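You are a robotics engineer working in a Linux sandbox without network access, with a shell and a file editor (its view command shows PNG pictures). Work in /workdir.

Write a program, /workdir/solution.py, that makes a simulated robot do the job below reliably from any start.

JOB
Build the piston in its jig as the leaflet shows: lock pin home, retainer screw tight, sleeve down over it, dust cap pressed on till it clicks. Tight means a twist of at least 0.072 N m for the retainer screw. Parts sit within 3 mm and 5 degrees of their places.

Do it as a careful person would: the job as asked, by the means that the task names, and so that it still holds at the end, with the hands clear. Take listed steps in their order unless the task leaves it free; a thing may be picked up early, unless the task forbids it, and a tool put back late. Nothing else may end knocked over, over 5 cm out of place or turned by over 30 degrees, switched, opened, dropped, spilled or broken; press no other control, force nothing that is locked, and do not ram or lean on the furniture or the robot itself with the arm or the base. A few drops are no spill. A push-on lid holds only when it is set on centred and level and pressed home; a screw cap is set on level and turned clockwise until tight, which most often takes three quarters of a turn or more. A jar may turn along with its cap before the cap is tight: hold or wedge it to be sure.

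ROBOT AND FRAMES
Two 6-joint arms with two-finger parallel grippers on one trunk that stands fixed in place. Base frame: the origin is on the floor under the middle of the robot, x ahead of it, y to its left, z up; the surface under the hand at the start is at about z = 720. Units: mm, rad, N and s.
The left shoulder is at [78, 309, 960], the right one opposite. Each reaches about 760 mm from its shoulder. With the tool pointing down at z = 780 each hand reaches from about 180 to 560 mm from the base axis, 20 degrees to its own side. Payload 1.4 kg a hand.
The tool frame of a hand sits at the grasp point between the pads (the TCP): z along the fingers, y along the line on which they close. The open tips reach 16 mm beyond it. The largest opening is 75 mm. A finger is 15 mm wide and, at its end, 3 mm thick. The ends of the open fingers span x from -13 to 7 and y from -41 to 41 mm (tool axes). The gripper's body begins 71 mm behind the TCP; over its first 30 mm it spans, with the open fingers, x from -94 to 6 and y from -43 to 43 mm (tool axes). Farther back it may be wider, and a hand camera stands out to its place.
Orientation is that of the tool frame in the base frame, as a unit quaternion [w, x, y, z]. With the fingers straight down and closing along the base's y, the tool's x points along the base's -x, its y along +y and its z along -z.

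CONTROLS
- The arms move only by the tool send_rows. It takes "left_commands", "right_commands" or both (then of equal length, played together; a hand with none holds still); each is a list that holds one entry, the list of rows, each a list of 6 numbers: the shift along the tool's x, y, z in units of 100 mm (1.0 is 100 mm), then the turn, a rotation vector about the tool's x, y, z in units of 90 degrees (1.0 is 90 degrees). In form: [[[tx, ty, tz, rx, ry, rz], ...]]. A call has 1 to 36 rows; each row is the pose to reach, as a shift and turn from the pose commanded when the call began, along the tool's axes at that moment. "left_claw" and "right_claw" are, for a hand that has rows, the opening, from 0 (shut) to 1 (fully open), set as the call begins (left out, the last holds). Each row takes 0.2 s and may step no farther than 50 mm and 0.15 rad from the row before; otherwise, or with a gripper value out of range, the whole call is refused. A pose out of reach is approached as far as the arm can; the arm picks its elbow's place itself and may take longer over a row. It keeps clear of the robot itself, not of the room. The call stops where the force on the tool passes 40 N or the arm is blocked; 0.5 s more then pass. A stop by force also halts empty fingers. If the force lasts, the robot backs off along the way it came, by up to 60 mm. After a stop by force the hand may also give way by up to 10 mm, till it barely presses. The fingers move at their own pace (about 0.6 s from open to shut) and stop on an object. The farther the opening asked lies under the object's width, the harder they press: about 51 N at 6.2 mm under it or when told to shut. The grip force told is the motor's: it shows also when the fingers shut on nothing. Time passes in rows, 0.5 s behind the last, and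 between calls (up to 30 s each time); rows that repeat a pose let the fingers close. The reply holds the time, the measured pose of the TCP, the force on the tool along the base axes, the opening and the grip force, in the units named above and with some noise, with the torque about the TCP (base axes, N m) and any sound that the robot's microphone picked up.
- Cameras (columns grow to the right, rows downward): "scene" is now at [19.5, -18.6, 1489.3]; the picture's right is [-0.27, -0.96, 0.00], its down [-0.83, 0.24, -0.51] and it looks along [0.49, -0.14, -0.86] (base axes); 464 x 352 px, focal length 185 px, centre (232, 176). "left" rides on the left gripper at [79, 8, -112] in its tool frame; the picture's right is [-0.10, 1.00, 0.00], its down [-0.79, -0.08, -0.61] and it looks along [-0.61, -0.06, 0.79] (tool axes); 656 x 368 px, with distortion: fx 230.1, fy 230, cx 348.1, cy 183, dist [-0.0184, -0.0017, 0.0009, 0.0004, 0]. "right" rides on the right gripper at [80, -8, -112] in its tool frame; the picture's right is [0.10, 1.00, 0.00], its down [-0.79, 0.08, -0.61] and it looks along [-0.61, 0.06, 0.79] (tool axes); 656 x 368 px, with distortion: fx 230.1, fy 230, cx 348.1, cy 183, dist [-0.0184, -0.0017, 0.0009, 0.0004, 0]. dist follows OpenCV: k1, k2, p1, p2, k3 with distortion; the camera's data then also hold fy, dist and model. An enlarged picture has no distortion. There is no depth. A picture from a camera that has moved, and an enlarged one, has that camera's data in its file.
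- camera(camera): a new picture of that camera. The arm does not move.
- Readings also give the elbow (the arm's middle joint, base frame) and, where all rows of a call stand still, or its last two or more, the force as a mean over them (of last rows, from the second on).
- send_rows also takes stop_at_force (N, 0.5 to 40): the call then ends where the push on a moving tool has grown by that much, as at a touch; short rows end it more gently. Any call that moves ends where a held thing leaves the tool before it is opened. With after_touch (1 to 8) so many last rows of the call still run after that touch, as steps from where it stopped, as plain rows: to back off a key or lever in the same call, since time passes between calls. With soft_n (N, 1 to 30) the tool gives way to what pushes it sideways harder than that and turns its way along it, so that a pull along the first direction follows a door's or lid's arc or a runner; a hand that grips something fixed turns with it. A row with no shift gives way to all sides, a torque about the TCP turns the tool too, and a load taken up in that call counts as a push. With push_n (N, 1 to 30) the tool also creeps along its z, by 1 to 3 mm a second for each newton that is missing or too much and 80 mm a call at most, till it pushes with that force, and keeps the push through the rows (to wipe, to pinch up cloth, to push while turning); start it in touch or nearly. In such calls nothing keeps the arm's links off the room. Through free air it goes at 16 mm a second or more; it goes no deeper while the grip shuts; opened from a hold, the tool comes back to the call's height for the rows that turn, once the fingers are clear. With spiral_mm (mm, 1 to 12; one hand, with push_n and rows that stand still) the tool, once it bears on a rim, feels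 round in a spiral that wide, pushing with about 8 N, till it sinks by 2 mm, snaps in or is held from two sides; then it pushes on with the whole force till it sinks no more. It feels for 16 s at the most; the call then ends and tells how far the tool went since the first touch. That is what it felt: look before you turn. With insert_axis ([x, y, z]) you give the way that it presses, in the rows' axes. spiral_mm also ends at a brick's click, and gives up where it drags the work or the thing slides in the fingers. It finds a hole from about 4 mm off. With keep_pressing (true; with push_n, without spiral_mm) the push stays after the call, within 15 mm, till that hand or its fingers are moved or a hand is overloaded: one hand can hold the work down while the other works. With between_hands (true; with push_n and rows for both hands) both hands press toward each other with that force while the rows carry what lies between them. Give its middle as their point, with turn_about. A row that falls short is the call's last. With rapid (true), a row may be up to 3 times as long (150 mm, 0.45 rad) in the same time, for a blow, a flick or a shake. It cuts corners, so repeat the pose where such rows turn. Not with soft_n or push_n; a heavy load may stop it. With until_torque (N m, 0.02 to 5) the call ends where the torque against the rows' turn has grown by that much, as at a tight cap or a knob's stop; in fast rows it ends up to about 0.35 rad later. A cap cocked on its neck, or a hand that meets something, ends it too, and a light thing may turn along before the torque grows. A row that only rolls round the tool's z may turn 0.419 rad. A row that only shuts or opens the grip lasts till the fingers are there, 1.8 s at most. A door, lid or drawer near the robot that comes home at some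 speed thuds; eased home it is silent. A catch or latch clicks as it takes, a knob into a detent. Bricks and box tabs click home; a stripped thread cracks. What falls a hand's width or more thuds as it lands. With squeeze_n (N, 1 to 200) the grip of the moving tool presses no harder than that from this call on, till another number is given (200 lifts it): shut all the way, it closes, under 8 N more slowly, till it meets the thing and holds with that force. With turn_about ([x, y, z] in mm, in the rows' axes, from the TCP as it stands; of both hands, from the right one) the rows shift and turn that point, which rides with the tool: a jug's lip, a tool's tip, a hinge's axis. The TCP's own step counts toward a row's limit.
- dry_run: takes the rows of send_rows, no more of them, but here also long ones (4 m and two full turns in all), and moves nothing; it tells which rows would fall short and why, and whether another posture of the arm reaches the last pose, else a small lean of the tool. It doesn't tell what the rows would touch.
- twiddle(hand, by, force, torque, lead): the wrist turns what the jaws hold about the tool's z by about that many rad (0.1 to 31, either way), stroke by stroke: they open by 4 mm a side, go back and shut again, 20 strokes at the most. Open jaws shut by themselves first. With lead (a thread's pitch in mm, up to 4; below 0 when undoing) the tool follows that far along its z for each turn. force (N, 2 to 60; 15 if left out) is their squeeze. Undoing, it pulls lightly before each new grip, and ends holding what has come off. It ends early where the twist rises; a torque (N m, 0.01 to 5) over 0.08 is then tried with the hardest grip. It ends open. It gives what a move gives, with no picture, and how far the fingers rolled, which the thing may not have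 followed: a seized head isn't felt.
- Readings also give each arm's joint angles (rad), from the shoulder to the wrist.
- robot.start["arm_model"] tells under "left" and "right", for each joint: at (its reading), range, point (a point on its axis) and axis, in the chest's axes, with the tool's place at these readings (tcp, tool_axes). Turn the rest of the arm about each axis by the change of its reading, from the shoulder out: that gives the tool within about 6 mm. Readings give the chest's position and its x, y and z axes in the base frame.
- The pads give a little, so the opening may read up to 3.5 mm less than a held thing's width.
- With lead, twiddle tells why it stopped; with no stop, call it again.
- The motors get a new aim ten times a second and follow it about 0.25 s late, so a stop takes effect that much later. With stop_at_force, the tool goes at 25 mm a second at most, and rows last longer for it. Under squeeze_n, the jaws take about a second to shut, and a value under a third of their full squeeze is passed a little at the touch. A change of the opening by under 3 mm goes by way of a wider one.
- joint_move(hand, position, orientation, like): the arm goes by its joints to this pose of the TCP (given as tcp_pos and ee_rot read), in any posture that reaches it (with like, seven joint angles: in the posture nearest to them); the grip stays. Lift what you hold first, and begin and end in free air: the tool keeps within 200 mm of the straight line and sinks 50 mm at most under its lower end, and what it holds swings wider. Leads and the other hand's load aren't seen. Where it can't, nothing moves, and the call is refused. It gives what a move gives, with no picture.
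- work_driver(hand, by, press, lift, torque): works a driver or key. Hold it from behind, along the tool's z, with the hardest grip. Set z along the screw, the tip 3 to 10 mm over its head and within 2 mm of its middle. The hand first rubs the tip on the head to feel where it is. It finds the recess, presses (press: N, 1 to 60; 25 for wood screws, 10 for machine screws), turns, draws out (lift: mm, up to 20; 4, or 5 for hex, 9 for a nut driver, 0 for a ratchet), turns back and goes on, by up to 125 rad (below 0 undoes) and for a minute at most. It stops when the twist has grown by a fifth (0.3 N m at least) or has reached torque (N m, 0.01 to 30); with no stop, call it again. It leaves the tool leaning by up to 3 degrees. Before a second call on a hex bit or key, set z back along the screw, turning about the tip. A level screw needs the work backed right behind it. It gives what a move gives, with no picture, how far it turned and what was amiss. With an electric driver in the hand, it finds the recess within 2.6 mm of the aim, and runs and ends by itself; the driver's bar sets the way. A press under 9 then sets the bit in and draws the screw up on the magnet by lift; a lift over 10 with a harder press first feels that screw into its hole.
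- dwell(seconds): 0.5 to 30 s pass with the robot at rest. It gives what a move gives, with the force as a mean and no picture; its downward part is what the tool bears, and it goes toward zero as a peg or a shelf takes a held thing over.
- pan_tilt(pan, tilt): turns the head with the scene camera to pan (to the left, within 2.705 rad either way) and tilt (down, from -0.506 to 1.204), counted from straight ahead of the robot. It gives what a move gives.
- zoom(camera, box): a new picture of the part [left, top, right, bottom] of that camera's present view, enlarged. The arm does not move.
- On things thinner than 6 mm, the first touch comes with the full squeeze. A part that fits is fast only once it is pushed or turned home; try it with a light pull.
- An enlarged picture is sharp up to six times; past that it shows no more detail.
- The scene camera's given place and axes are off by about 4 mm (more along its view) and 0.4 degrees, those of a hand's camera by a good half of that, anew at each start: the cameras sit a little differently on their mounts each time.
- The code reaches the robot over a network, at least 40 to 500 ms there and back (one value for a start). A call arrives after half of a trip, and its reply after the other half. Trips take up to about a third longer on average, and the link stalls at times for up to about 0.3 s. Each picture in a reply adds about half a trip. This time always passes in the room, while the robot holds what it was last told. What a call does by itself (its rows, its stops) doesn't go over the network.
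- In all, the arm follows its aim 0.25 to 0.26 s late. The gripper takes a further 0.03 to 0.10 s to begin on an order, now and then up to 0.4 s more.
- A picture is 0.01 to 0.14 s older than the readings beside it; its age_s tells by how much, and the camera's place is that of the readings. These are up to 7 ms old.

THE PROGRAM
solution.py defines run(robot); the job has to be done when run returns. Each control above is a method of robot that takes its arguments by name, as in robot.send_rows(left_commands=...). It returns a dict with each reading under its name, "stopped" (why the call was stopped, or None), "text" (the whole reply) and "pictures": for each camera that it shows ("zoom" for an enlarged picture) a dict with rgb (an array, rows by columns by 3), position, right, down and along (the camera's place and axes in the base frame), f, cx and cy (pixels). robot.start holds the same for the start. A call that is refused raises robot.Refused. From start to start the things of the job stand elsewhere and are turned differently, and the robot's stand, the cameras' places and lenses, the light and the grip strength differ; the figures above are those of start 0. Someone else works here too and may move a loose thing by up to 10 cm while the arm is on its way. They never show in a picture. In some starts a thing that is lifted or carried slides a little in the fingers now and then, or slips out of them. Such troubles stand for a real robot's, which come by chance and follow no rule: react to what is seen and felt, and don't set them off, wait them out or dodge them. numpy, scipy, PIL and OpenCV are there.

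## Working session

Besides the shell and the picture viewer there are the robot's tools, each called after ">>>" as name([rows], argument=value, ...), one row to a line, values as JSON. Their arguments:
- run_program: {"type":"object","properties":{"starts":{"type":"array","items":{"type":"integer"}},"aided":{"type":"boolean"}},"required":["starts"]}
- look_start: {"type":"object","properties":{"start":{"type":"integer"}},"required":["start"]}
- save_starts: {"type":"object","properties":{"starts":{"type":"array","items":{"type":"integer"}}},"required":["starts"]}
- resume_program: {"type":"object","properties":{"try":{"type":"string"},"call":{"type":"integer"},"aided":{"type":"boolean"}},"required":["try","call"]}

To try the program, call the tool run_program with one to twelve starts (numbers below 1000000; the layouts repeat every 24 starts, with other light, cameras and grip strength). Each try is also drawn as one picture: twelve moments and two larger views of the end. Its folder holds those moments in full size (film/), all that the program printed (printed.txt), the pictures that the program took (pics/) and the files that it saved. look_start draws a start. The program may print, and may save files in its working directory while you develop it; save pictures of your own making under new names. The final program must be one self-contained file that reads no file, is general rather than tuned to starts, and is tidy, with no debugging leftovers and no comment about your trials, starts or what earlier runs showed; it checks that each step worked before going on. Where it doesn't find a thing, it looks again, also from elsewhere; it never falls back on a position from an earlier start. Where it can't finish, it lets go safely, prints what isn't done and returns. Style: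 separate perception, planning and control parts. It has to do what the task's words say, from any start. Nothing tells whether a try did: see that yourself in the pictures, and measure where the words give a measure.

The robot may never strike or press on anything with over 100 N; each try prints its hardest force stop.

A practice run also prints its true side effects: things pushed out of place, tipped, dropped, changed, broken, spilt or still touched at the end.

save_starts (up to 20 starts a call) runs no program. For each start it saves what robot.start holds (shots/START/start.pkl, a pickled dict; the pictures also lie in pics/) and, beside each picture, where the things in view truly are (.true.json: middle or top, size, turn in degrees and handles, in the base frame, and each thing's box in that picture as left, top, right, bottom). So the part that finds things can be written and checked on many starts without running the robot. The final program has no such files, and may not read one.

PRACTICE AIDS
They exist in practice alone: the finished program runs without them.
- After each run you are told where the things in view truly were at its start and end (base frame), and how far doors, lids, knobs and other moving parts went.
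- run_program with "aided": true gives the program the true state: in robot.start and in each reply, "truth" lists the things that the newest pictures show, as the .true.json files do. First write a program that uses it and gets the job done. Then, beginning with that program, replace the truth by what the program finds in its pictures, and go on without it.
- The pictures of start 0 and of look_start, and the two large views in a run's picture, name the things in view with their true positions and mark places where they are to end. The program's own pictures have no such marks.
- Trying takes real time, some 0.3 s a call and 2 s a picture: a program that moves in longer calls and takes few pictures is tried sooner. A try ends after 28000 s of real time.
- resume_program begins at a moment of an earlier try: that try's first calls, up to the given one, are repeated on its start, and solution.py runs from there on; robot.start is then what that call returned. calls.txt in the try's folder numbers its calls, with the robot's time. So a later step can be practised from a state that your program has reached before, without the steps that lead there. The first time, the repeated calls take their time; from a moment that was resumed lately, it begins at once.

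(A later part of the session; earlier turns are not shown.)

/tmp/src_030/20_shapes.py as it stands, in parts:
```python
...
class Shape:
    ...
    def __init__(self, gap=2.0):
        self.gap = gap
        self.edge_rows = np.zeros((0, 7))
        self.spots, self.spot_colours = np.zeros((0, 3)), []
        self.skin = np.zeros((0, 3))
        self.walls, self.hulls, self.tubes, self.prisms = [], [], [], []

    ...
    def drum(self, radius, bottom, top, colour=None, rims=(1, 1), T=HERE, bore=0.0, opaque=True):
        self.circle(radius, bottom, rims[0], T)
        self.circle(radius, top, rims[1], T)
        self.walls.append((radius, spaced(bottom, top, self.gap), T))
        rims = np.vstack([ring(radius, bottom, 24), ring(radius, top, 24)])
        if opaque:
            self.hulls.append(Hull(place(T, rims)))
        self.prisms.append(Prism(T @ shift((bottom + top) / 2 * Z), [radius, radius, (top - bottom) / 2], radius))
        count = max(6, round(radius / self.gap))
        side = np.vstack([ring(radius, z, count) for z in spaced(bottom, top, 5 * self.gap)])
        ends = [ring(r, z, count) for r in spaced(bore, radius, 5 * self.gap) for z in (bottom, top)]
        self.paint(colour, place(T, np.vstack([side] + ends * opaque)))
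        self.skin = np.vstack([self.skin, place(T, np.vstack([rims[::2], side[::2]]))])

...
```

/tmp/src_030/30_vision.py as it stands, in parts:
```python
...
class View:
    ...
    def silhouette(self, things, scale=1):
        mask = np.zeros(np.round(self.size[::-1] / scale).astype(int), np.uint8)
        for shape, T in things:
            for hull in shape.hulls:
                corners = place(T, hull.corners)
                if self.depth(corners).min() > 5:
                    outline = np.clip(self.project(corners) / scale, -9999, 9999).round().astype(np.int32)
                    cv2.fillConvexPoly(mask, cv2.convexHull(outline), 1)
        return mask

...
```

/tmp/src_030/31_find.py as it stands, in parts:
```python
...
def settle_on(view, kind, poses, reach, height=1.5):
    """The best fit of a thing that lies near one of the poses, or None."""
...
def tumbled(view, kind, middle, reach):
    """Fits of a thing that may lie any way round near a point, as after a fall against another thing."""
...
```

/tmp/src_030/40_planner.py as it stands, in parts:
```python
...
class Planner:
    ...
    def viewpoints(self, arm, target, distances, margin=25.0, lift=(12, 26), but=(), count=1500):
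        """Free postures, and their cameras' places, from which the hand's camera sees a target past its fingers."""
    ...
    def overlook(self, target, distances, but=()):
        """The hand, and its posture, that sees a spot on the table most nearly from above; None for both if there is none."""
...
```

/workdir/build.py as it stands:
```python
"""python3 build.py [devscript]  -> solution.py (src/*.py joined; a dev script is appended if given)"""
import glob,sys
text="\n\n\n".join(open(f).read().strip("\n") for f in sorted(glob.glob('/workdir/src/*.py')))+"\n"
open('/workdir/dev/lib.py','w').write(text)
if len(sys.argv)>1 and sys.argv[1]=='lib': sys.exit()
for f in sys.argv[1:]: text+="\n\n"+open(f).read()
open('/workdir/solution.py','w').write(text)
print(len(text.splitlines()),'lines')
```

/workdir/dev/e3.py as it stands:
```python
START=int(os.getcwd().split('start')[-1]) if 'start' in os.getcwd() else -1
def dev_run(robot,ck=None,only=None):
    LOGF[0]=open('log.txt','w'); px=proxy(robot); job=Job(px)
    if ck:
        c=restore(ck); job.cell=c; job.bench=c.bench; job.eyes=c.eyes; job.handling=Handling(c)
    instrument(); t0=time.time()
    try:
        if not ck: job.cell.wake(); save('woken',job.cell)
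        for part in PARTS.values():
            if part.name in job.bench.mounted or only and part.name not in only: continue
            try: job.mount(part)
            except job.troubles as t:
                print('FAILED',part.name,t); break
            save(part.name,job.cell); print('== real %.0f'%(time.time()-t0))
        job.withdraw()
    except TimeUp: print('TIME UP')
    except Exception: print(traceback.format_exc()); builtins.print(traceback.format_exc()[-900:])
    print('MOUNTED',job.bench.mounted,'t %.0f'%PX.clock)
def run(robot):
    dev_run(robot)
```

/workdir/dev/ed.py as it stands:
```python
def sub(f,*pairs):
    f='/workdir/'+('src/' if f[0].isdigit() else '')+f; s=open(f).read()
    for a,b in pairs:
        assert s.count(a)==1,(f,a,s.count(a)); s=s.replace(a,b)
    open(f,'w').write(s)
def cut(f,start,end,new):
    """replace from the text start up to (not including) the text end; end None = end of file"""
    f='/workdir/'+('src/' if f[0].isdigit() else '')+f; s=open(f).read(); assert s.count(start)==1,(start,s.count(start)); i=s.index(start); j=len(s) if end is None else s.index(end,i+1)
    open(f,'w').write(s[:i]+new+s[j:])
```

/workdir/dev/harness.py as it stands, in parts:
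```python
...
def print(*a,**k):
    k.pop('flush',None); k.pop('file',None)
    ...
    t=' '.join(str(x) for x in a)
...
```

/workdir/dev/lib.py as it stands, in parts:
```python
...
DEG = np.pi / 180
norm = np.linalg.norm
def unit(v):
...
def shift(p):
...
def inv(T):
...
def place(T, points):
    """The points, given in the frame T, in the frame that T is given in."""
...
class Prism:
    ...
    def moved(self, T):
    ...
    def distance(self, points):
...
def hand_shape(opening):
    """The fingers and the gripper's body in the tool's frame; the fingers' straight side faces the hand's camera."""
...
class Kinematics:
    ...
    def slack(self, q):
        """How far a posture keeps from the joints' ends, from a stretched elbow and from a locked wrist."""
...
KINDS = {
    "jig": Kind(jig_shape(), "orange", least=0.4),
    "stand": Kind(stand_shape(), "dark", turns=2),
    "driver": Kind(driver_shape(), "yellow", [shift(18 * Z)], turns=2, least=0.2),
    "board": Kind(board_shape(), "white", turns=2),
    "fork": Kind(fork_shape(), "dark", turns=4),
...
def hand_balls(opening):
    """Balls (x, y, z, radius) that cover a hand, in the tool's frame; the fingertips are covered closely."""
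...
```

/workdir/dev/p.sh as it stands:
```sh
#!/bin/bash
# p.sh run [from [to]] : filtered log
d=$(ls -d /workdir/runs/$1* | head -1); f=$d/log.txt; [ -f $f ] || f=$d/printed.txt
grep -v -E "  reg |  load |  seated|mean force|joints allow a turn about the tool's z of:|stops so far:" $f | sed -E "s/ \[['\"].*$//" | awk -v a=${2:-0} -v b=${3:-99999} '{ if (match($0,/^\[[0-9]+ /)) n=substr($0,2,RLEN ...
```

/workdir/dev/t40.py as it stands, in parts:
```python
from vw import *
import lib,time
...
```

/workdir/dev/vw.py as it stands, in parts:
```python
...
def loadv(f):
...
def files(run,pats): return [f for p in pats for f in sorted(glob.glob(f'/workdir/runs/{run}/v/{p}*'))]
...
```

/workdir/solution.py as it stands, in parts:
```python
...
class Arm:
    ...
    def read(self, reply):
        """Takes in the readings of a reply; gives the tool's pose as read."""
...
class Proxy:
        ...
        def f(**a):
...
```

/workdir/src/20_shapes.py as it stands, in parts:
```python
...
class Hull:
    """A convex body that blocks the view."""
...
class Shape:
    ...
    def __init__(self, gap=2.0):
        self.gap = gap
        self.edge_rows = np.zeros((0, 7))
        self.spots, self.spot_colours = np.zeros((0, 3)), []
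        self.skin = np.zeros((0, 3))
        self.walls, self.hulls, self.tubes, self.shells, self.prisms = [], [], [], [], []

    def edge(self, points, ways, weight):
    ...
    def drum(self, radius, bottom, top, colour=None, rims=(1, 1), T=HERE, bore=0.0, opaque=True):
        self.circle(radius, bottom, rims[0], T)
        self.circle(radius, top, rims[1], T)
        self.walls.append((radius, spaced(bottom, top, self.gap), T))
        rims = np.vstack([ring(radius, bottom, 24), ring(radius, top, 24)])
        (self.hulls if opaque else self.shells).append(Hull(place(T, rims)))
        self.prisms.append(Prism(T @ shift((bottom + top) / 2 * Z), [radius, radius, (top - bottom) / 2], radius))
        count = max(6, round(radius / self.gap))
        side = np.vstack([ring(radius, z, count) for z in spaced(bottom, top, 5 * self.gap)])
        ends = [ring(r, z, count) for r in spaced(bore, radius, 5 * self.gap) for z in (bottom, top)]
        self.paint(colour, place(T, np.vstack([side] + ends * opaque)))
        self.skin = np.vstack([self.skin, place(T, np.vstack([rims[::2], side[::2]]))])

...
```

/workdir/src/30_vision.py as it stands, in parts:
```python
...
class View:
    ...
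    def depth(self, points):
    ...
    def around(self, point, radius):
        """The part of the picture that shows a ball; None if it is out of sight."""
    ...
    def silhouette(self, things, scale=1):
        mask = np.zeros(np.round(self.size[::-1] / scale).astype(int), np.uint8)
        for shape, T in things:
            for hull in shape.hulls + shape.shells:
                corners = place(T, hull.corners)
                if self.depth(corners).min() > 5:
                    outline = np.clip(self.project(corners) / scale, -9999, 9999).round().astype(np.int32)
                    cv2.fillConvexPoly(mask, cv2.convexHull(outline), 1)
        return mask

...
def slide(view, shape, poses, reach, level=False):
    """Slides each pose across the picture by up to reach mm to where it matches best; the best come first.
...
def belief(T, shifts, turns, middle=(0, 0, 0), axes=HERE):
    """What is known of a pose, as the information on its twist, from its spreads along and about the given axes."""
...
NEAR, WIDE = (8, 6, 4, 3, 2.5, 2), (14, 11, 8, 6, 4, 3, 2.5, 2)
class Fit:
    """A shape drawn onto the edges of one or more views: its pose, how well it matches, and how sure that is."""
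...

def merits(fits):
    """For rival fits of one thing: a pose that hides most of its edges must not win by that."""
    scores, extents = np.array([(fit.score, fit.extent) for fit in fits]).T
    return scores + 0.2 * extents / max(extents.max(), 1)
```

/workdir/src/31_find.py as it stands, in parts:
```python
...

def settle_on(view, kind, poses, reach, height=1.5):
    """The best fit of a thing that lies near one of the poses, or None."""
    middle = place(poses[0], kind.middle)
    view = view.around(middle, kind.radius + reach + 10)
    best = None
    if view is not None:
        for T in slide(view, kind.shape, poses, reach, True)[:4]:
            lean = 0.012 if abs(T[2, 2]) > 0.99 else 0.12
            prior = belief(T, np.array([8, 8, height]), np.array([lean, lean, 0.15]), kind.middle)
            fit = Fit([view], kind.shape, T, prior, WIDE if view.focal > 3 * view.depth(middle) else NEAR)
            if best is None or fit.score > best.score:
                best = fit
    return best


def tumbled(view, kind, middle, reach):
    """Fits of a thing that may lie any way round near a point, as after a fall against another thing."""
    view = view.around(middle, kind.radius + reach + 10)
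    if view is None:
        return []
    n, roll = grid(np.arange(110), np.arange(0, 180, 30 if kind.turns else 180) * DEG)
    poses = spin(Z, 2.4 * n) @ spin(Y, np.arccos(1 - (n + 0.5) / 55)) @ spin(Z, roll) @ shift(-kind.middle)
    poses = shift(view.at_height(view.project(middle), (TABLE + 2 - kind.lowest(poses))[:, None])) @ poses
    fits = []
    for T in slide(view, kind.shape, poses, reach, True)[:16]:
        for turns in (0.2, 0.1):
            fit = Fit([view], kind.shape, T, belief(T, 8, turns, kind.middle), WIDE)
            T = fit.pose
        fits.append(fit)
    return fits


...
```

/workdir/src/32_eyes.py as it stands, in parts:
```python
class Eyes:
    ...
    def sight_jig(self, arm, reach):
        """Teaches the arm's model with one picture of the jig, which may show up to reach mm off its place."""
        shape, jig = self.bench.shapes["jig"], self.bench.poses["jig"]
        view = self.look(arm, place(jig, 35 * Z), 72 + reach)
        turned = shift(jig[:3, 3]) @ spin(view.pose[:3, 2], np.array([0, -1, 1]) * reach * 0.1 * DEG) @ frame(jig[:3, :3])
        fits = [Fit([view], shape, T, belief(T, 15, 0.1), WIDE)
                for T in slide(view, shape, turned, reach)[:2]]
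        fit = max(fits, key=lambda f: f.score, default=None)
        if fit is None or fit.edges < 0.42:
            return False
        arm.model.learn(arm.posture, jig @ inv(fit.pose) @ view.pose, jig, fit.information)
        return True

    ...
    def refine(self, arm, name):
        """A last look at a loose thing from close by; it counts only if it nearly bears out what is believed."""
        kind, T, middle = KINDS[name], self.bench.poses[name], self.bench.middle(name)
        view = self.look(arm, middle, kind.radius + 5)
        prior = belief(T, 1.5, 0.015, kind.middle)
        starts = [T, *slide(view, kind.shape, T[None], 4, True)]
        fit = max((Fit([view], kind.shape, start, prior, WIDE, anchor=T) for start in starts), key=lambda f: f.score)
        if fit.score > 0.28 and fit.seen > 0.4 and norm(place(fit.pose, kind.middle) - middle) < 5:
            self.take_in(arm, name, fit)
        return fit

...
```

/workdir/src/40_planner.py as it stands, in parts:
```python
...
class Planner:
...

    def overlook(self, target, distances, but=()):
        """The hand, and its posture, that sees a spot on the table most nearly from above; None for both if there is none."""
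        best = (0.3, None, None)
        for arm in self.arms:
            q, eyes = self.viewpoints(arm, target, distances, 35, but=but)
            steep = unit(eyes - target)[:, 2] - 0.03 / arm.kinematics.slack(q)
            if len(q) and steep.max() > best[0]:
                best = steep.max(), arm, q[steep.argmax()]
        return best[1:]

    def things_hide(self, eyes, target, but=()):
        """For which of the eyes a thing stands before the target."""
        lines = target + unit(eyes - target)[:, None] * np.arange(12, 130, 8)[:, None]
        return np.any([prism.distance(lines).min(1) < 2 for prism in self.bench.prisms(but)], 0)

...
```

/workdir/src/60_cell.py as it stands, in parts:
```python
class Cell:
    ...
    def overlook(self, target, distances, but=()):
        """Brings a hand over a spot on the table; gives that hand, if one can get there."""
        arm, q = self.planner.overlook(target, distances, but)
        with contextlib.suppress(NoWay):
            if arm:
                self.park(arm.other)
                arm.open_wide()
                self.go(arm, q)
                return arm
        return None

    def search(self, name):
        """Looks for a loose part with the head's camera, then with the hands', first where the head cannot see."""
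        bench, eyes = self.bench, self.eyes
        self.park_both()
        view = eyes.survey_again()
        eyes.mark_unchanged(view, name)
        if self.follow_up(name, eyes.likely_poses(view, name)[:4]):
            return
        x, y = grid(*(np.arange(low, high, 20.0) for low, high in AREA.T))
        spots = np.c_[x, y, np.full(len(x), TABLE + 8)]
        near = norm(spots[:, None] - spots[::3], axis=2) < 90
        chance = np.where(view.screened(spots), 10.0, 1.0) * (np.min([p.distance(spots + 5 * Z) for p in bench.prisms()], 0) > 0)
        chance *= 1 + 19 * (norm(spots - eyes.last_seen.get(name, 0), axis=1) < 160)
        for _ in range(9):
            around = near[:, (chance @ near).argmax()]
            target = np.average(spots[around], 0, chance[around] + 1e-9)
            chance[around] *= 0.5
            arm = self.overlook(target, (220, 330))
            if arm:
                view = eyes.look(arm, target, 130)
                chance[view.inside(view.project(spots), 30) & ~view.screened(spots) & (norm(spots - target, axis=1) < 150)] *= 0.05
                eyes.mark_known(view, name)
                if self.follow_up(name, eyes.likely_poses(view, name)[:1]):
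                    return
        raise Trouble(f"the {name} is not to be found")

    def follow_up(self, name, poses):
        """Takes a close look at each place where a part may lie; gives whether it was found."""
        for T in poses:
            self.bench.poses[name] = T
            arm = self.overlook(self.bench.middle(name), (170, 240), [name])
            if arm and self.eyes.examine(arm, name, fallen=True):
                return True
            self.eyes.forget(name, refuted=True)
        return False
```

```bash
cd /workdir/dev; python3 - <<'EOF'
from ed import *
sub('20_shapes.py',("self.walls, self.hulls, self.tubes, self.shells, self.prisms = [], [], [], [], []","self.walls, self.hulls, self.tubes, self.prisms = [], [], [], []"),
("""        (self.hulls if opaque else self.shells).append(Hull(place(T, rims)))
""","""        if opaque:
            self.hulls.append(Hull(place(T, rims)))
"""))
sub('30_vision.py',("for hull in shape.hulls + shape.shells:","for hull in shape.hulls:"))
cut('31_find.py','def settle_on(','def tumbled(','''def settle_on(view, kind, poses, reach, height=1.5):
    """The best fit of a thing that lies near one of the poses, or None."""
    middle = place(poses[0], kind.middle)
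    view = view.around(middle, kind.radius + reach + 10)
    if view is None:
        return None

    def fit_near(T, reaches, x=0, y=0):
        lean = 0.012 if abs(T[2, 2]) > 0.99 else 0.12
        prior = belief(T, np.array([8, 8, height]), np.array([lean, lean, 0.15]), kind.middle)
        return Fit([view], kind.shape, shift([x, y, 0]) @ T, prior, reaches, T)

    close = view.focal > 3 * view.depth(middle)
    best = best_fit(fit_near(T, WIDE if close else NEAR) for T in slide(view, kind.shape, poses, reach, True)[:4])
    if best and close:
        # From close by, a fit may have caught on a neighbouring edge.
        best = best_fit([best, *(fit_near(best.anchor, NEAR, x, y) for x, y in itertools.product((-2, 0, 2), repeat=2))])
    return best


''')
sub('30_vision.py',('def merits(fits):','''def best_fit(fits):
    return max(fits, key=lambda fit: fit.score, default=None)


def merits(fits):'''))
sub('32_eyes.py',("        fit = max(fits, key=lambda f: f.score, default=None)\n","        fit = best_fit(fits)\n"),
("fit = max((Fit([view], kind.shape, start, prior, WIDE, anchor=T) for start in starts), key=lambda f: f.score)","fit = best_fit(Fit([view], kind.shape, start, prior, WIDE, T) for start in starts)"))
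cut('40_planner.py','    def overlook(self','    def things_hide','''    def overlook(self, target, distances, slope, but=()):
        """The hand, and its posture, that sees a spot on the table from most nearly that slope; None for both if none does."""
        best = (0.7, None, None)
        for arm in self.arms:
            q, eyes = self.viewpoints(arm, target, distances, 35, but=but)
            cost = abs(unit(eyes - target)[:, 2] - np.sin(slope)) + 0.03 / arm.kinematics.slack(q)
            if len(q) and cost.min() < best[0]:
                best = cost.min(), arm, q[cost.argmin()]
        return best[1:]

''')
sub('60_cell.py',("def overlook(self, target, distances, but=()):","def overlook(self, target, distances, slope, but=()):"),
("self.planner.overlook(target, distances, but)","self.planner.overlook(target, distances, slope, but)"),
("self.overlook(target, (220, 330))","self.overlook(target, (220, 330), 90 * DEG)"),
("self.overlook(self.bench.middle(name), (170, 240), [name])","self.overlook(self.bench.middle(name), (170, 240), 62 * DEG, [name])"))
EOF
grep -n "key=lambda" ../src/*.py | cut -c1-150; cd ..; W=150 X="lean|line |jaws|advance" dev/p.sh 030_start32 578 665;  W=150 X="line |jaws" dev/p.sh 030_start32 110 226 | head -70
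```

```text
../src/30_vision.py:188:    return [T for _, T in sorted(found, key=lambda item: -item[0])]
../src/30_vision.py:258:    return max(fits, key=lambda fit: fit.score, default=None)
../src/31_find.py:105:    for fit in sorted(fits, key=lambda f: -f.score):
../src/31_find.py:121:        for a, b in sorted(zip(corners, np.roll(corners, 1, 0)), key=lambda side: side[0][0] + side[1][0]):
../src/32_eyes.py:95:        return [T for _, T in sorted(ranked, key=lambda item: -item[0])]
../src/32_eyes.py:152:        fit = max(fits, key=lambda f: f.edges)
../src/32_eyes.py:175:            best = max(fits, key=lambda fit: fit.score + 0.04 * (fit is fits[0]), default=None)
../src/32_eyes.py:271:            fit = max(fits, key=lambda f: f.edges + 0.03 * (f is fits[0]))
../src/41_grasps.py:100:        return min(moves, key=lambda move: move.cost)
../src/41_grasps.py:117:            moves = sorted(moves + new, key=lambda move: move.cost)
../src/41_grasps.py:135:                        return min(asides, key=lambda aside: aside.cost)
../src/41_grasps.py:151:        move = min(moves, key=lambda move: move.cost)
../src/60_cell.py:24:        for arm in sorted(self.arms, key=lambda arm: -arm.tool[2, 3]):
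[582 1389s] examine sleeve right  0.66 at [610.63 -49.61 746.09] [-0.01 -0.    1.  ] moved [-0.26  0.08  0.  ] turn [ 0.12 -0.59  3.65] dz 0.6 scores 
[585 1394s] refine sleeve score 0.62 seen 1.00 moved [-0.17  0.18 -0.  ] turn [ 0.04 -0.23 -0.  ] dz 0.4
   [reply 588] stopped in row 8 (right hand): the held thing left the tool; the commanded pose is now the measured one heard None False
sleeve: the sleeve slipped out of the fingers
[597 1410s] likely sleeve [[605.0, -51.0, 746.0]]
[600 1433s] examine sleeve right {'fallen': True} 0.52 at [605.23 -49.47 746.1 ] [ 0. -0. -1.] moved [ 0.64  1.62 -0.1 ] turn [  0.51 179.93  -0.28] d
sleeve: no hand can get at the sleeve
[607 1449s] likely sleeve [[604.0, -51.0, 746.0]]
[609 1470s] examine sleeve right {'fallen': True} 0.38 at [605.71 -45.97 753.66] [ 0.08  0.29 -0.95] moved [1.39 5.1  7.46] turn [-116.33  116.17   11
[609 1470s] choose sleeve left hold 1 LAY cost 8.4 spare 17 skew 0 tilt 55 slope 12 | tilt -26 slope 9
[613 1496s] examine sleeve left  0.51 at [605.84 -49.77 746.1 ] [ 0.   -0.01  1.  ] moved [ 0.13 -3.8  -7.56] turn [ 115.83 -116.75  -12.62] dz 0.1 sc
[613 1496s] choose sleeve right hold 0 seat cost 3.9 spare 15 skew 0 tilt 40 slope 0 | tilt 40 slope 0
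[616 1511s] examine sleeve right  0.6 at [605.   -50.97 746.1 ] [ 0. -0.  1.] moved [-0.83 -1.21  0.  ] turn [-0.28  0.19  0.57] dz 2.0 scores [0.6]
[619 1516s] refine sleeve score 0.49 seen 1.00 moved [-0.09 -1.66  0.  ] turn [-0.38  0.59  0.  ] dz 0.4
   [reply 624] stopped in row 12 (right hand): the held thing left the tool; the commanded pose is now the measured one heard None False
sleeve: the sleeve slipped out of the fingers
[633 1535s] likely sleeve [[630.0, -44.0, 749.0]]
[636 1555s] examine sleeve right {'fallen': True} 0.45 at [628.53 -42.99 748.86] [0.77 0.64 0.05] moved [-0.98  0.9   0.03] turn [-0.44 -0.82 -0.36] d
[636 1555s] choose sleeve left hold 1 LAY cost 12.8 spare 10 skew 0 tilt -32 slope 30 | tilt -10 slope 0
[639 1580s] examine sleeve left  0.49 at [628.84 -44.08 748.86] [0.77 0.64 0.03] moved [ 0.31 -1.09  0.  ] turn [0.35 1.82 0.3 ] dz 1.2 scores [0.49 0
[642 1588s] refine sleeve score 0.53 seen 1.00 moved [ 0.25 -0.2   0.  ] turn [ 0.17 -0.21  0.17] dz -0.6
[656 1630s] choose sleeve left hold 0 seat cost 5.1 spare 15 skew 0 tilt -37 slope 0 | tilt 50 slope 0
[660 1643s] examine sleeve left  0.44 at [295.21 123.04 748.76] [ 0.5   0.87 -0.02] moved [-4.79  3.04  0.  ] turn [-2.79  1.61  0.21] dz 0.7 scores [
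[663 1648s] refine sleeve score 0.48 seen 1.00 moved [0.65 0.49 0.  ] turn [ 2.2  -1.25  0.21] dz -0.6
[112 303s] measure pin tip [  0.4   -1.25 -61.22] axis [1.11 0.12] spin 9.8
[112 303s] line_up False lead 3 miss [ 0.08 -0.79 -0.59 -0.14  0.07 -0.1 ]
[113 311s] advance (1.0,) off [-1.83  1.98  1.01] rot [ 0.23 -0.36  0.15]
[114 313s]   lean F 0.0 off [-1.08  0.11 -0.95] rot [-0.09  0.22  0.19] read [-3.7 -0.3  0.9]
[115 315s]   lean F 0.0 off [-2.32  0.88 -0.65] rot [-0.19  0.46  0.04] read [-4.2 -1.3  0.7]
[116 317s]   lean F 0.0 off [-2.24  0.66 -0.59] rot [-0.16  0.37 -0.08] read [-4.2 -0.7  1.2]
[117 319s]   lean F 0.0 off [-4.85  0.65 -0.3 ] rot [-0.26  0.72  0.24] read [-4.7 -1.1  0.8]
[118 321s]   lean F 0.0 off [-8.78  0.14 -0.76] rot [-0.49  1.54  0.21] read [-6.2 -1.1  0.8]
[119 323s]   lean F 1.2 off [-2.36 -0.06 -0.17] rot [-0.26  0.6   0.02] read [ 0.2  1.9 -0.4]
[120 324s]   lean F 1.2 off [-3.87  0.1  -0.55] rot [-0.28  0.66  0.07] read [-4.8  1.1  1.8]
[121 328s]   lean F 2.0 off [-2.48 -0.13  0.03] rot [-0.46  0.31  0.1 ] read [-5.9 -0.1 -1. ]
[122 332s]   lean F 2.0 off [-4.15 -0.35 -0.5 ] rot [-0.56  0.51  0.35] read [-9.7 -2.   2.6]
[123 335s]   lean F 2.0 off [-4.   -0.26 -0.15] rot [-0.45  0.44 -0.21] read [-6.8  0.3 -0.5]
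[124 339s]   lean F 3.0 off [-3.08 -0.05  0.21] rot [-0.53  0.25  0.36] read [-8.5 -0.1  0.1]
[125 342s]   lean F 4.3 off [-1.91  0.2   0.67] rot [-0.59 -0.12 -0.17] read [-8.8  0.6  0.2]
[126 346s]   lean F 4.2 off [-3.14 -0.19  0.21] rot [-0.79 -0.04  0.27] read [-13.1  -0.3   2.7]
[127 350s]   lean F 6.0 off [-1.51  0.34  0.74] rot [-0.74 -0.43 -0.08] read [-16.1  -0.8   0.4]
[127 350s] feed None left 0.5
[132 351s] measure pin tip [ -0.35  -0.18 -27.47] axis [ 1.17 -0.16] spin 9.2
[133 355s]   lean F 0.0 off [-6.97  1.46 -0.15] rot [-0.33  1.35  0.17] read [-2.8 -0.5  3.4]
[134 357s]   lean F 1.2 off [-3.08  1.56  0.98] rot [-0.08  0.44  0.17] read [-0.7  1.9  0.5]
[135 361s]   lean F 2.1 off [-1.96  0.83  0.49] rot [-0.35  0.29 -0.06] read [-7.6  0.9  3.1]
[136 364s]   lean F 2.0 off [-3.53  1.34  1.75] rot [-0.43  0.26  0.71] read [-10.4  -1.6   3.4]
[137 368s]   lean F 2.2 off [-3.52  0.46  1.76] rot [-0.47  0.25 -0.5 ] read [-9.2  0.8  5.3]
[138 372s]   lean F 3.3 off [-3.1   0.58  1.58] rot [-0.7   0.19  0.44] read [-12.2  -0.7   5.6]
[139 375s]   lean F 4.6 off [-1.82  0.38  2.04] rot [-0.78 -0.16 -0.54] read [-13.2   0.8   7.2]
[140 379s]   lean F 4.3 off [-1.93  0.86  2.38] rot [-0.87 -0.19  0.22] read [-14.7  -0.4   4.4]
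[140 379s] feed None left 0.9
[145 380s] measure pin tip [ -0.19  -1.15 -26.9 ] axis [ 0.98 -0.19] spin 9.0
[146 385s]   lean F 0.0 off [-6.28  0.35  0.06] rot [-0.54  1.17  0.09] read [-3.3 -0.6  2.3]
[147 387s]   lean F 1.2 off [-3.75 -0.02 -0.84] rot [-0.35  0.68  0.01] read [0.3 1.  1.2]
[148 390s]   lean F 2.0 off [-2.22 -0.54 -0.13] rot [-0.48  0.34  0.22] read [-3.1  1.9 -1. ]
[149 394s]   lean F 2.0 off [-3.95 -0.68 -0.69] rot [-0.56  0.42 -0.07] read [-7.3  1.1  2.1]
[150 397s]   lean F 2.0 off [-3.68 -0.24 -0.37] rot [-0.51  0.42  0.28] read [-9.4 -0.8 -0.4]
[151 401s]   lean F 3.0 off [-2.91  0.22 -0.14] rot [-0.46  0.19 -0.07] read [-9.   0.6 -1.8]
[152 404s]   lean F 4.3 off [-2.06  0.42  0.09] rot [-0.56 -0.07  0.32] read [-8.6  1.1 -0.3]
[153 408s]   lean F 4.2 off [-2.13  0.23  0.05] rot [-0.6  -0.1  -0.05] read [-9.5  0.5 -0.1]
   [reply 154] stopped in row 14 (right hand): the arm was blocked (hand on something outside); the commanded pose is now the heard None False
[156 414s] feed None left 4.7
[161 416s] measure pin tip [ -0.45  -0.85 -26.12] axis [0.84 0.19] spin 9.1
[162 420s]   lean F 0.0 off [ 1.74  0.52 -0.36] rot [-0.06 -0.36 -0.43] read [ 4.6  0.3 -1.1]
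[163 422s]   lean F 0.0 off [ 2.77 -0.1  -0.45] rot [ 0.18 -0.51 -0.39] read [ 4.1  0.4 -2.1]
[164 424s]   lean F 0.0 off [ 2.99  0.09 -0.48] rot [-0.02 -0.33 -0.09] read [ 3.4  1.5 -1.4]
[165 426s]   lean F 0.0 off [ 4.56  0.66 -0.52] rot [ 0.19 -0.59 -0.36] read [ 4.   0.4 -0.4]
[166 428s]   lean F 0.0 off [ 1.88 -0.77 -0.92] rot [-0.07 -0.17 -0.26] read [ 1.9  0.5 -1.5]
[166 428s] feed None left 0.9
[172 432s] measure pin tip [  0.85   2.43 -64.11] axis [-0.53  0.16] spin 10.0
[175 444s] line_up True lead 3 miss [ 0.47 -0.11  0.68  0.12  0.03  0.5 ]
[179 444s] measure pin tip [  2.42  -4.41 -63.92] axis [ 1.44 -1.58] spin 9.3
[182 457s] line_up True lead 3 miss [-0.17  0.1  -0.79  0.19  0.14 -0.  ]
[186 457s] measure pin tip [  0.22   0.29 -61.35] axis [0.85 0.93] spin 9.4
[190 473s] line_up True lead 3 miss [-0.18 -0.26  0.32  0.04  0.35  0.19]
[194 473s] measure pin tip [  1.24  -2.21 -61.04] axis [ 0.81 -0.36] spin 9.5
[194 473s] line_up False lead 3 miss [-0.43  0.56  0.46  0.04  0.28  0.25]
[195 480s] advance (1.0,) off [-0.3   1.12  0.06] rot [ 0.16 -0.86 -0.33]
[196 482s]   lean F 0.0 off [-1.05 -0.69 -1.15] rot [-0.19  0.39 -0.04] read [-2.8 -0.8 -0.1]
[197 484s]   lean F 0.0 off [-2.59 -0.66 -1.09] rot [-0.06  0.74  0.08] read [-3.9 -0.9  0.2]
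[198 486s]   lean F 0.0 off [-3.35 -0.63 -0.79] rot [-0.16  0.54 -0.07] read [-3.5 -0.1  0.3]
[199 488s]   lean F 0.0 off [-2.4  -0.63 -0.81] rot [-0.16  0.6   0.22] read [-4.8 -0.9  1.2]
[200 490s]   lean F 0.0 off [-5.89 -0.63 -0.92] rot [-0.25  1.19  0.09] read [-3.3 -1.3  2.2]
[201 492s]   lean F 1.2 off [-2.56 -0.09 -0.64] rot [-0.17  0.6   0.05] read [0.2 1.8 0. ]
[202 496s]   lean F 2.0 off [-1.43 -0.63 -0.44] rot [-0.39  0.38  0.27] read [-3.8  0.7 -1.9]
[203 499s]   lean F 2.0 off [-3.12 -0.92 -0.54] rot [-0.36  0.39 -0.22] read [-5.6  1.  -0.1]
[204 503s]   lean F 2.0 off [-2.81 -0.55 -0.47] rot [-0.44  0.4   0.75] read [-7.  -1.  -2.3]
[205 506s]   lean F 3.1 off [-1.9  -0.29 -0.11] rot [-0.22  0.21 -0.22] read [-9.6 -0.7 -0.8]
[205 506s] feed None left 0.9
[210 508s] measure pin tip [ -0.22  -0.83 -25.7 ] axis [ 1.08 -0.68] spin 9.8
[211 515s]   lean F 0.0 off [-4.53 -1.02  0.18] rot [-0.3   1.07 -0.31] read [-1.8 -0.2  0.7]
[212 517s]   lean F 1.2 off [-2.52 -1.19  0.7 ] rot [-0.34  0.58  0.  ] read [0.2 0.9 1.4]
[213 520s]   lean F 2.0 off [-1.34 -0.69  0.89] rot [-0.46  0.36  0.36] read [-5.5 -0.1 -0.1]
```

```bash
cd /workdir/dev; W=150 X="line |jaws|lean|feed" ./p.sh 030_start32 77 111 | head -12; python3 vw.py 030_start32 '*c145_me_pin' -c 2 -s 1
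```

```text
[79 237s] examine pin right  0.45 at [277.98  13.65 729.42] [ 0.61 -0.77 -0.18] moved [-3.94  1.43  0.  ] turn [ 0.38  0.36 -3.29] dz 1.2 scores [0.45
[82 242s] refine pin score 0.43 seen 1.00 moved [ 0.45 -0.67  0.  ] turn [-0.07 -0.08  0.09] dz -0.2
[94 271s] measure pin tip [ -4.45  -2.45 -73.72] axis [-4.86  0.23] spin 9.6
[97 285s] line_up True lead 3 miss [ 0.38  0.26 -0.65 -0.03 -0.14 -0.  ]
[101 285s] measure pin tip [  1.51  -3.45 -62.97] axis [ 1.38 -0.11] spin 9.5
[103 296s] line_up True lead 3 miss [ 0.07 -0.62 -0.81 -0.08  0.13  0.18]
[107 296s] measure pin tip [  0.06  -0.32 -60.82] axis [0.96 0.45] spin 9.8
[108 303s] line_up True lead 3 miss [ 0.09 -0.8   0.13 -0.1   0.07 -0.14]
035_c145_me_pin_r.pkl 036_c145_me_pin_r.pkl 037_c145_me_pin_l.pkl 038_c145_me_pin_l.pkl 
```

View /tmp/a.png

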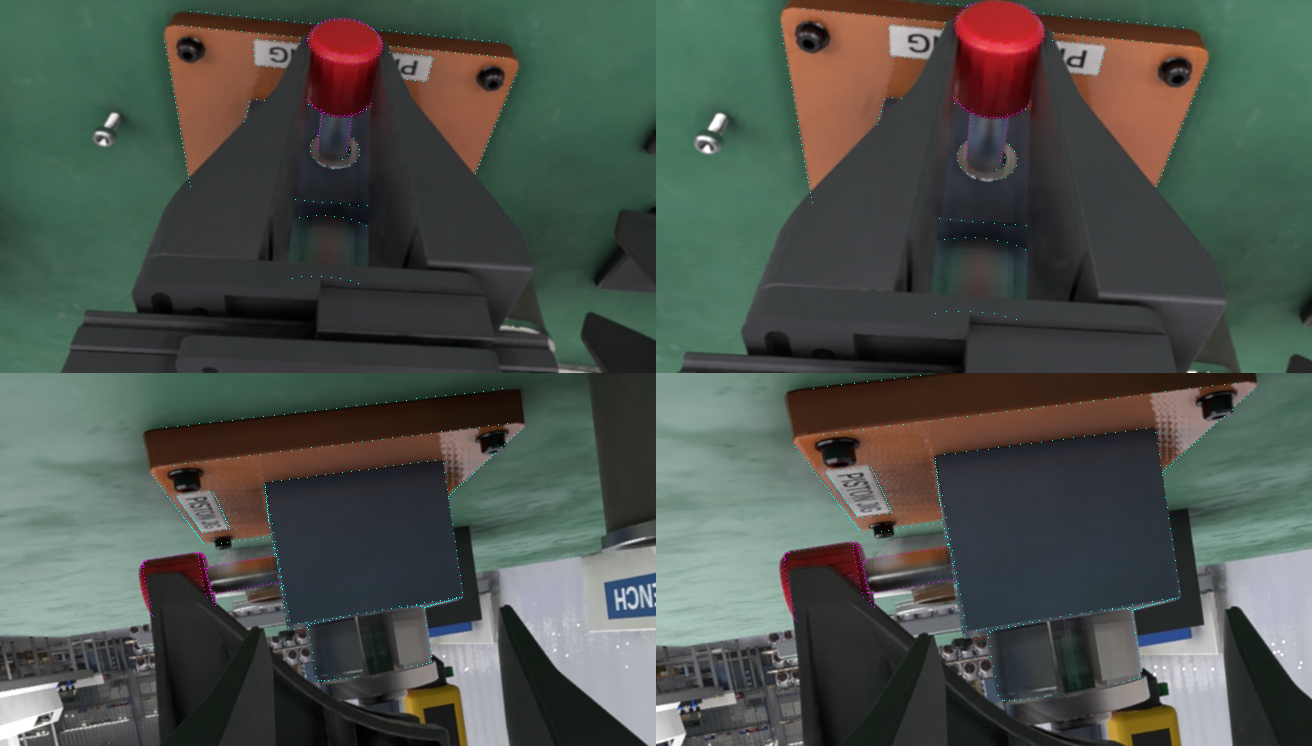

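```bash
cd /workdir/dev; grep -n "def hand_balls" -B2 -A26 ../src/*.py | cut -d- -f3- | cut -c1-160; grep -n "def hand_shape" -A24 ../src/21_things.py | cut -c1-160; grep -n "def jig_shape" -A22 ../src/21_things.py | cut -c1-160
```

```text
../src/24_arm_model.py:4:def hand_balls(opening):
    """Balls (x, y, z, radius) that cover a hand, in the tool's frame; the fingertips are covered closely."""
    balls = [[x, y, -88, 26] for x in (-76, -44, -12) for y in (-26, 26)]
    balls += [[-44, 0, z, 36] for z in (-115, -145)] + [[86, 0, -120, 26], [48, 0, -124, 16], [18, 0, -128, 16]]
    for side in (-1, 1):
        finger = [[x, 1.3, 14.7, 1.3] for x in (5.3, -0.5, -5.5)] + [[x, 1.9, 9, 1.9] for x in (4.7, -3, -10.5)]
        finger += [[x, 2.6, 2, 2.6] for x in (4, -6, -15)] + [[x, 3.5, -7, 3.5] for x in (3, -9, -21)]
        finger += [[x, 5.5, -18, 5.5] for x in (1, -14, -28)] + [[x, 8, -33, 8] for x in (-1, -19, -37)]
        finger += [[x, 14, -55, 14] for x in (-6, -29, -52)] + [[-73, 14, -60, 13]] + [[-87, y, -59, 9.5] for y in (7, 21)]
        balls += [[x, side * (opening / 2 + y), z, r] for x, y, z, r in finger]
    return np.array(balls, float)


class ArmModel:
    """Where an arm truly is for given readings. Its errors are learned from the hand's pictures of the jig."""

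    SLACK = np.array([0.15, 0.08, 0, 0, 0.09, 0.09]) * DEG
    SAG = np.array([0, 0, 0, 1, 1, 1]) * 5.8e-3 * DEG
    SPREAD = np.r_[np.array([1, 1, 1.2, 2.5, 2.5, 2.5]) * DEG, [15] * 3, [DEG] * 3, [2] * 3, [0.5 * DEG] * 3]
    SCATTER = np.array([0.06, 0.06, 0.06, 0.1, 0.1, 0.1]) * DEG
    WEIGHT_AT = np.array([-35.0, 0, -110])

    def __init__(self, kinematics, mount):
        self.kinematics, self.mount = kinematics, mount
        self.errors = np.zeros(18)
        self.trim = np.zeros(6)
        self.sights = []
165:def hand_shape(opening):
166-    """The fingers and the gripper's body in the tool's frame; the fingers' straight side faces the hand's camera."""
167-    s = Shape(1.5)
168-    front, back, tip, knee = 6.6, -5.8, 16.0, -10.7
169-    for side in (-1, 1):
170-        def at(x, out, z):
171-            return [x, side * (opening / 2 + out), z]
172-
173-        s.line(at(front, 0.3, tip), at(front, 2.3, tip), 3)
174-        s.line(at(front - 1.5, 0, tip), at(back + 1, 0, tip), 2)
175-        s.line(at(back - 2, 0, tip - 2), at(-45, 1, -33))
176-        s.line(at(front, 2.8, tip - 1), at(front, 7.5, knee))
177-        s.line(at(front, 7.5, knee), at(front, 19.9, -40))
178-        end = ((front, tip, 2.6), (back, tip, 2.6), (-28, knee, 3), (front, knee, 7.5))
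179-        root = ((front, knee, 7.5), (-28, knee, 3), (-80, -62, 12), (front, -40, 19.9), (front, -71, 27))
180-        s.hulls.append(Hull([at(x, out, z) for x, z, wide in end for out in (0, wide)]))
181-        s.hulls.append(Hull([at(x, out, z) for x, z, wide in root for out in (1, wide)]))
182-    s.hulls.append(Hull(list(itertools.product((-94, 6), (-43, 43), (-71, -101)))))
183-    s.skin = s.edge_rows[:, :3]
184-    return s
5:def jig_shape():
6-    """From the foot of the post; the pin's hole faces -x and the slot runs along y."""
7-    s = Shape(3.0)
8-    s.block([-62.5, -65.5, 0], [50.6, 65.5, 10.1], "orange", 6, (0.3, 0, 1))
9-    s.block([-30.84, -34.96, 10.1], [30.84, 34.96, 57.7], "blue")
10-    for x in (-59.8, -48):
11-        s.line([x, -33, 10.1], [x, 33, 10.1])
12-    for y in (-33, 33):
13-        s.line([-59.8, y, 10.1], [-48, y, 10.1])
14-    for radius in (9.17, 5.36):
15-        s.circle(radius, -30.84, 1.5, shift(33.5 * Z) @ ALONG_X)
16-    s.drum(23.75, 57.7, 80, rims=(0, 0))
17-    for middle, z in itertools.product((0, np.pi), (57.7, 80)):
18-        s.circle(23.75, z, arc=(middle - 1.15, middle + 1.15))
19-    for x in (-7.74, 7.74):
20-        s.line([x, -19, 80], [x, 19, 80])
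21-    return s
22-
23-
24-def rod_shape(disc=23.55, thick=7.0, boss=8.4, top=11.9, drop=46.4, eye=19.6, half=6.1, race=13.2, hub=8.2,
25-              bore=6.0, wide=9.9, narrow=5.7, bend=8.0, web=4.1, tap=2.9):
26-    """From the underside of the disc, z toward the boss, x along the eye's bore."""
27-    s = Shape()
```

```bash
cd /workdir/dev; cat > t41.py <<'EOF'
from vw import *
for run in sorted(glob.glob('/workdir/runs/030*')):
  fs=files(run.split('/')[-1],['*_me_pin'])
  cs=sorted({int(os.path.basename(f).split('_')[1][1:]) for f in fs})
  for c in cs:
    f=[f for f in fs if '_c%d_'%c in f][0]; v,th=loadv(f); sc=v.screens
    named={n:T for s,T in sc for n,k in KINDS.items() if s is k.shape}; hands=[T for s,T in sc if not any(s is k.shape for k in KINDS.values())][-2:]
    P=named['pin']; J=named['jig']; left=-30.84-place(inv(J),P[:3,3])[0]
    if left>35: continue
    H=min(hands,key=lambda H:norm(H[:3,3]-P[:3,3])); B=hand_balls(20.8); C=place(H,B[:,:3])
    pr=[p.moved(named[n]) for n in('jig','rod') for p in KINDS[n].shape.prisms]
    D=np.array([p.distance(C)-B[:,3] for p in pr]); i,j=np.unravel_index(D.argmin(),D.shape)
    sh=hand_shape(21); pts=np.vstack([np.vstack([np.linspace(a,b,25) for a,b in itertools.combinations(h.corners,2)]) for h in sh.hulls]); E=np.array([p.distance(place(H,pts)) for p in pr]); a,b=np.unravel_index(E.argmin(),E.shape)
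    print(run[-2:],c,'left %.1f'%left,'balls %.1f prism %d'%(D.min(),i),B[j],'hull %.1f prism %d'%(E.min(),a),pts[b].round(),'toolz',(inv(J)@H)[:3,2].round(2),'x',(inv(J)@H)[:3,0].round(2))
EOF
sed -i 's/^from vw import \*/from vw import *\nimport os,itertools/' t41.py; python3 t41.py
```

```text
25 189 left 19.0 balls 10.6 prism 1 [-28.  -15.9 -18.    5.5] hull 4.4 prism 3 [-52. -12. -34.] toolz [ 0.27 -0.   -0.96] x [-0.96 -0.02 -0.27]
26 162 left 18.6 balls 9.0 prism 3 [-37.   18.4 -33.    8. ] hull 2.1 prism 3 [-52. -12. -34.] toolz [ 0.19  0.   -0.98] x [-0.98  0.01 -0.19]
27 146 left 20.4 balls 17.8 prism 1 [-21.   13.9  -7.    3.5] hull 14.4 prism 3 [-50.  12. -32.] toolz [ 0.36 -0.01 -0.93] x [-0.93  0.01 -0.36]
29 150 left 22.2 balls 12.6 prism 3 [-37.  -18.4 -33.    8. ] hull 5.7 prism 3 [-52. -12. -34.] toolz [ 0.2   0.01 -0.98] x [-0.98 -0.01 -0.2 ]
30 196 left 20.3 balls 8.0 prism 3 [-37.  -18.4 -33.    8. ] hull 1.8 prism 3 [-50. -12. -32.] toolz [ 0.2  -0.02 -0.98] x [-0.98 -0.02 -0.2 ]
31 164 left 22.7 balls 19.3 prism 0 [  5.3 -11.7  14.7   1.3] hull 19.1 prism 0 [  7. -13.  16.] toolz [ 0.61  0.   -0.8 ] x [-0.8  -0.   -0.61]
32 132 left 27.2 balls 7.3 prism 3 [-52.   24.4 -55.   14. ] hull 0.3 prism 3 [-54.  12. -36.] toolz [ 0.05 -0.02 -1.  ] x [-1.    0.   -0.05]
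32 145 left 26.9 balls 7.5 prism 3 [-52.   24.4 -55.   14. ] hull 0.5 prism 3 [-54.  12. -36.] toolz [ 0.06 -0.02 -1.  ] x [-1.   -0.   -0.06]
32 161 left 25.9 balls 7.7 prism 3 [-52.   24.4 -55.   14. ] hull 0.7 prism 3 [-52. -12. -34.] toolz [ 0.07 -0.02 -1.  ] x [-1.   -0.01 -0.07]
32 210 left 25.5 balls 7.8 prism 3 [-52.   24.4 -55.   14. ] hull 0.3 prism 3 [-52.  12. -34.] toolz [ 0.07 -0.01 -1.  ] x [-1.    0.01 -0.07]
32 219 left 25.3 balls 8.0 prism 3 [-52.   24.4 -55.   14. ] hull 0.4 prism 3 [-52.  12. -34.] toolz [ 0.08 -0.01 -1.  ] x [-1.    0.   -0.08]
35 191 left 25.0 balls 18.3 prism 0 [  5.3 -11.7  14.7   1.3] hull 18.3 prism 0 [  5. -13.  16.] toolz [ 0.49  0.01 -0.87] x [-0.87  0.01 -0.49]
```

```bash
cd /workdir/dev; python3 - <<'EOF'
from ed import *
sub('24_arm_model.py',("        balls += [[x, side * (opening / 2 + y), z, r] for x, y, z, r in finger]","""        finger += [[z - 12, 4, z, 4] for z in (-24, -35, -46)]
        balls += [[x, side * (opening / 2 + y), z, r] for x, y, z, r in finger]"""))
EOF
cd ..; python3 build.py lib; cd dev; python3 t41.py | cut -c1-80; cat t9.py | head -30
```

```text
25 189 left 19.0 balls 5.4 prism 3 [-47.  -14.4 -35.    4. ] hull 4.4 prism 3 [-
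26 162 left 18.6 balls 3.0 prism 3 [-47.   14.4 -35.    4. ] hull 2.1 prism 3 [-
27 146 left 20.4 balls 15.0 prism 3 [-47.   14.4 -35.    4. ] hull 14.4 prism 3 
29 150 left 22.2 balls 6.8 prism 3 [-47.  -14.4 -35.    4. ] hull 5.7 prism 3 [-
30 196 left 20.3 balls 2.5 prism 3 [-47.  -14.4 -35.    4. ] hull 1.8 prism 3 [-
31 164 left 22.7 balls 19.3 prism 0 [  5.3 -11.7  14.7   1.3] hull 19.1 prism 0 
32 132 left 27.2 balls 2.6 prism 3 [-47.  -14.4 -35.    4. ] hull 0.3 prism 3 [-
32 145 left 26.9 balls 2.8 prism 3 [-47.  -14.4 -35.    4. ] hull 0.5 prism 3 [-
32 161 left 25.9 balls 2.4 prism 3 [-47.  -14.4 -35.    4. ] hull 0.7 prism 3 [-
32 210 left 25.5 balls 2.0 prism 3 [-47.   14.4 -35.    4. ] hull 0.3 prism 3 [-
32 219 left 25.3 balls 2.1 prism 3 [-47.   14.4 -35.    4. ] hull 0.4 prism 3 [-
35 191 left 25.0 balls 18.3 prism 0 [  5.3 -11.7  14.7   1.3] hull 18.3 prism 0 
from off import *
import sys
def desc(arm,T):
    q=arm.kinematics.solve(T); return 'tilt %d/slope %d slack %.2f'%(np.arccos(-T[2,2])/DEG*np.sign(-T[2,0]),abs(np.arcsin(T[2,1]))/DEG,arm.kinematics.slack(q))
def plan(c,quiet=False):
    g=c.grasps; b=c.bench; ok=True
    for n,p in PARTS.items():
        for k in range(4):
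            t0=time.time()
            try: m=g.choose(p)
            except Trouble as e: print('  ',n,e,b.middle(n).round(),b.poses[n][:3,2],b.poses[n][:3,0]); ok=False; break
            if not quiet or not m.seats or m.cost>9: print('  %-8s %s h%d %s cost %.1f open %d'%(m.part.name,m.arm.side[0],m.part.holds.index(m.hold),'seat' if m.seats else 'LAY ',m.cost,m.opening-m.hold.width),'skew %d'%(m.skew/DEG),'| pick',desc(m.arm,m.tool_on(b.poses[m.part.name])),'| put',desc(m.arm,m.goal@m.grasp),'%.1fs'%(time.time()-t0))
            if m.seats: break
            b.poses[m.part.name]=m.goal
        else: ok=False; print('  ',n,'LOOPS')
        b.poses[n]=b.seat(p)
        if p.push:
            b.poses[n]=p.before(b.seat(p),p.short)
            try: m=g.choose_push(p,b.seat(p))
            except Trouble as e: print('  ',e); ok=False
            b.poses[n]=b.seat(p)
        if n=='screw' and not quiet:
            arm,P=g.choose_stroke(b.seat(p),c.arms,14); S=g.choose_stroke(b.seat(p),[arm],5)[1]; print('  strokes',arm.side,len(P),desc(arm,P[0]),len(S),desc(arm,S[0]))
        b.mount(p)
    return ok
if __name__=='__main__':
  for s in map(int,sys.argv[1:]):
    print('start',s); plan(offcell(s))
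```

```bash
cd /workdir/dev; sed -i 's/finger += \[\[z - 12, 4, z, 4\]/finger += [[z - 13.5, 4, z, 4]/' ../src/24_arm_model.py; cd ..; python3 build.py lib; cd dev; (python3 t9.py 0 1 2 3 4 5 > /tmp/o1.txt 2>&1 & python3 t9.py 6 7 8 9 10 11 > /tmp/o2.txt 2>&1; wait); cat /tmp/o1.txt /tmp/o2.txt | grep -E "start|pin|LAY|LOOP|no hand|Error" | cut -c1-140
```

```text
start 0
  pin      l h0 seat cost 4.5 open 18 skew 0 | pick tilt 28/slope 0 slack 0.84 | put tilt 37/slope 10 slack 0.44 0.5s
start 1
  pin      r h0 LAY  cost 7.0 open 18 skew 0 | pick tilt 4/slope 0 slack 0.90 | put tilt 6/slope 0 slack 0.53 1.6s
  pin      r h0 seat cost 4.2 open 18 skew 0 | pick tilt 9/slope 0 slack 0.58 | put tilt 14/slope 0 slack 0.91 0.5s
start 2
  rod      r h3 LAY  cost 7.9 open 18 skew 0 | pick tilt 41/slope 3 slack 0.55 | put tilt 40/slope 4 slack 0.73 1.5s
  pin      l h0 LAY  cost 7.1 open 18 skew 0 | pick tilt 23/slope 0 slack 0.58 | put tilt 26/slope 0 slack 0.79 1.3s
  pin      r h0 seat cost 3.9 open 18 skew 0 | pick tilt 16/slope 0 slack 0.99 | put tilt 21/slope 0 slack 1.08 0.6s
start 3
  pin      l h0 seat cost 3.9 open 18 skew 0 | pick tilt 14/slope 0 slack 0.89 | put tilt 21/slope 0 slack 1.06 0.5s
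start 4
  rod      l h1 LAY  cost 16.4 open 34 skew -38 | pick tilt 44/slope 0 slack 0.25 | put tilt 44/slope 0 slack 0.63 1.5s
  pin      l h0 seat cost 3.8 open 18 skew 0 | pick tilt 26/slope 0 slack 1.06 | put tilt 36/slope 0 slack 0.57 0.5s
start 5
  pin      r h0 seat cost 3.9 open 18 skew 0 | pick tilt 9/slope 0 slack 1.09 | put tilt 14/slope 0 slack 1.15 0.6s
start 6
  rod      r h0 LAY  cost 6.4 open 17 skew 0 | pick tilt 18/slope 4 slack 0.85 | put tilt 18/slope 0 slack 1.14 1.5s
  pin      r h0 seat cost 4.0 open 18 skew 0 | pick tilt 13/slope 0 slack 0.78 | put tilt 21/slope 0 slack 1.16 0.5s
start 7
  rod      l h0 LAY  cost 6.4 open 17 skew 0 | pick tilt 9/slope 0 slack 0.75 | put tilt 10/slope 0 slack 0.84 1.7s
  sleeve   l h0 LAY  cost 4.0 open 15 skew 0 | pick tilt 25/slope 0 slack 0.69 | put tilt 25/slope 0 slack 1.19 5.1s
  pin      r h0 seat cost 8.0 open 11 skew 0 | pick tilt 38/slope 19 slack 0.32 | put tilt 43/slope 0 slack 0.90 0.3s
start 8
  pin      r h0 seat cost 5.2 open 18 skew 0 | pick tilt 11/slope 10 slack 0.33 | put tilt 14/slope 0 slack 1.00 0.5s
start 9
  rod      r h0 LAY  cost 6.9 open 17 skew 0 | pick tilt -15/slope 0 slack 0.82 | put tilt -17/slope 9 slack 0.70 2.3s
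  pin      r h1 LAY  cost 8.4 open 17 skew 0 | pick tilt 39/slope 0 slack 1.11 | put tilt 6/slope 5 slack 0.73 1.1s
  pin      r h0 seat cost 3.8 open 18 skew 0 | pick tilt 16/slope 0 slack 1.09 | put tilt 21/slope 0 slack 1.21 0.4s
start 10
  pin      r h0 seat cost 8.5 open 18 skew 0 | pick tilt 12/slope 9 slack 0.33 | put tilt 14/slope 0 slack 0.85 0.3s
start 11
  rod      l h0 LAY  cost 6.4 open 17 skew 0 | pick tilt 34/slope 0 slack 1.01 | put tilt 34/slope 0 slack 1.22 1.1s
  pin      r h0 LAY  cost 10.8 open 11 skew 0 | pick tilt 16/slope 10 slack 0.21 | put tilt 16/slope 0 slack 1.13 1.7s
  pin      l h0 seat cost 4.1 open 18 skew 0 | pick tilt 30/slope 0 slack 0.99 | put tilt 36/slope 0 slack 0.55 0.4s
```

```bash
cd /workdir; python3 build.py dev/harness.py dev/e3.py; rm -rf /tmp/src_031; cp -r src /tmp/src_031; python3 -c "import ast;ast.parse(open('solution.py').read())"
```

```text
2944 lines
```

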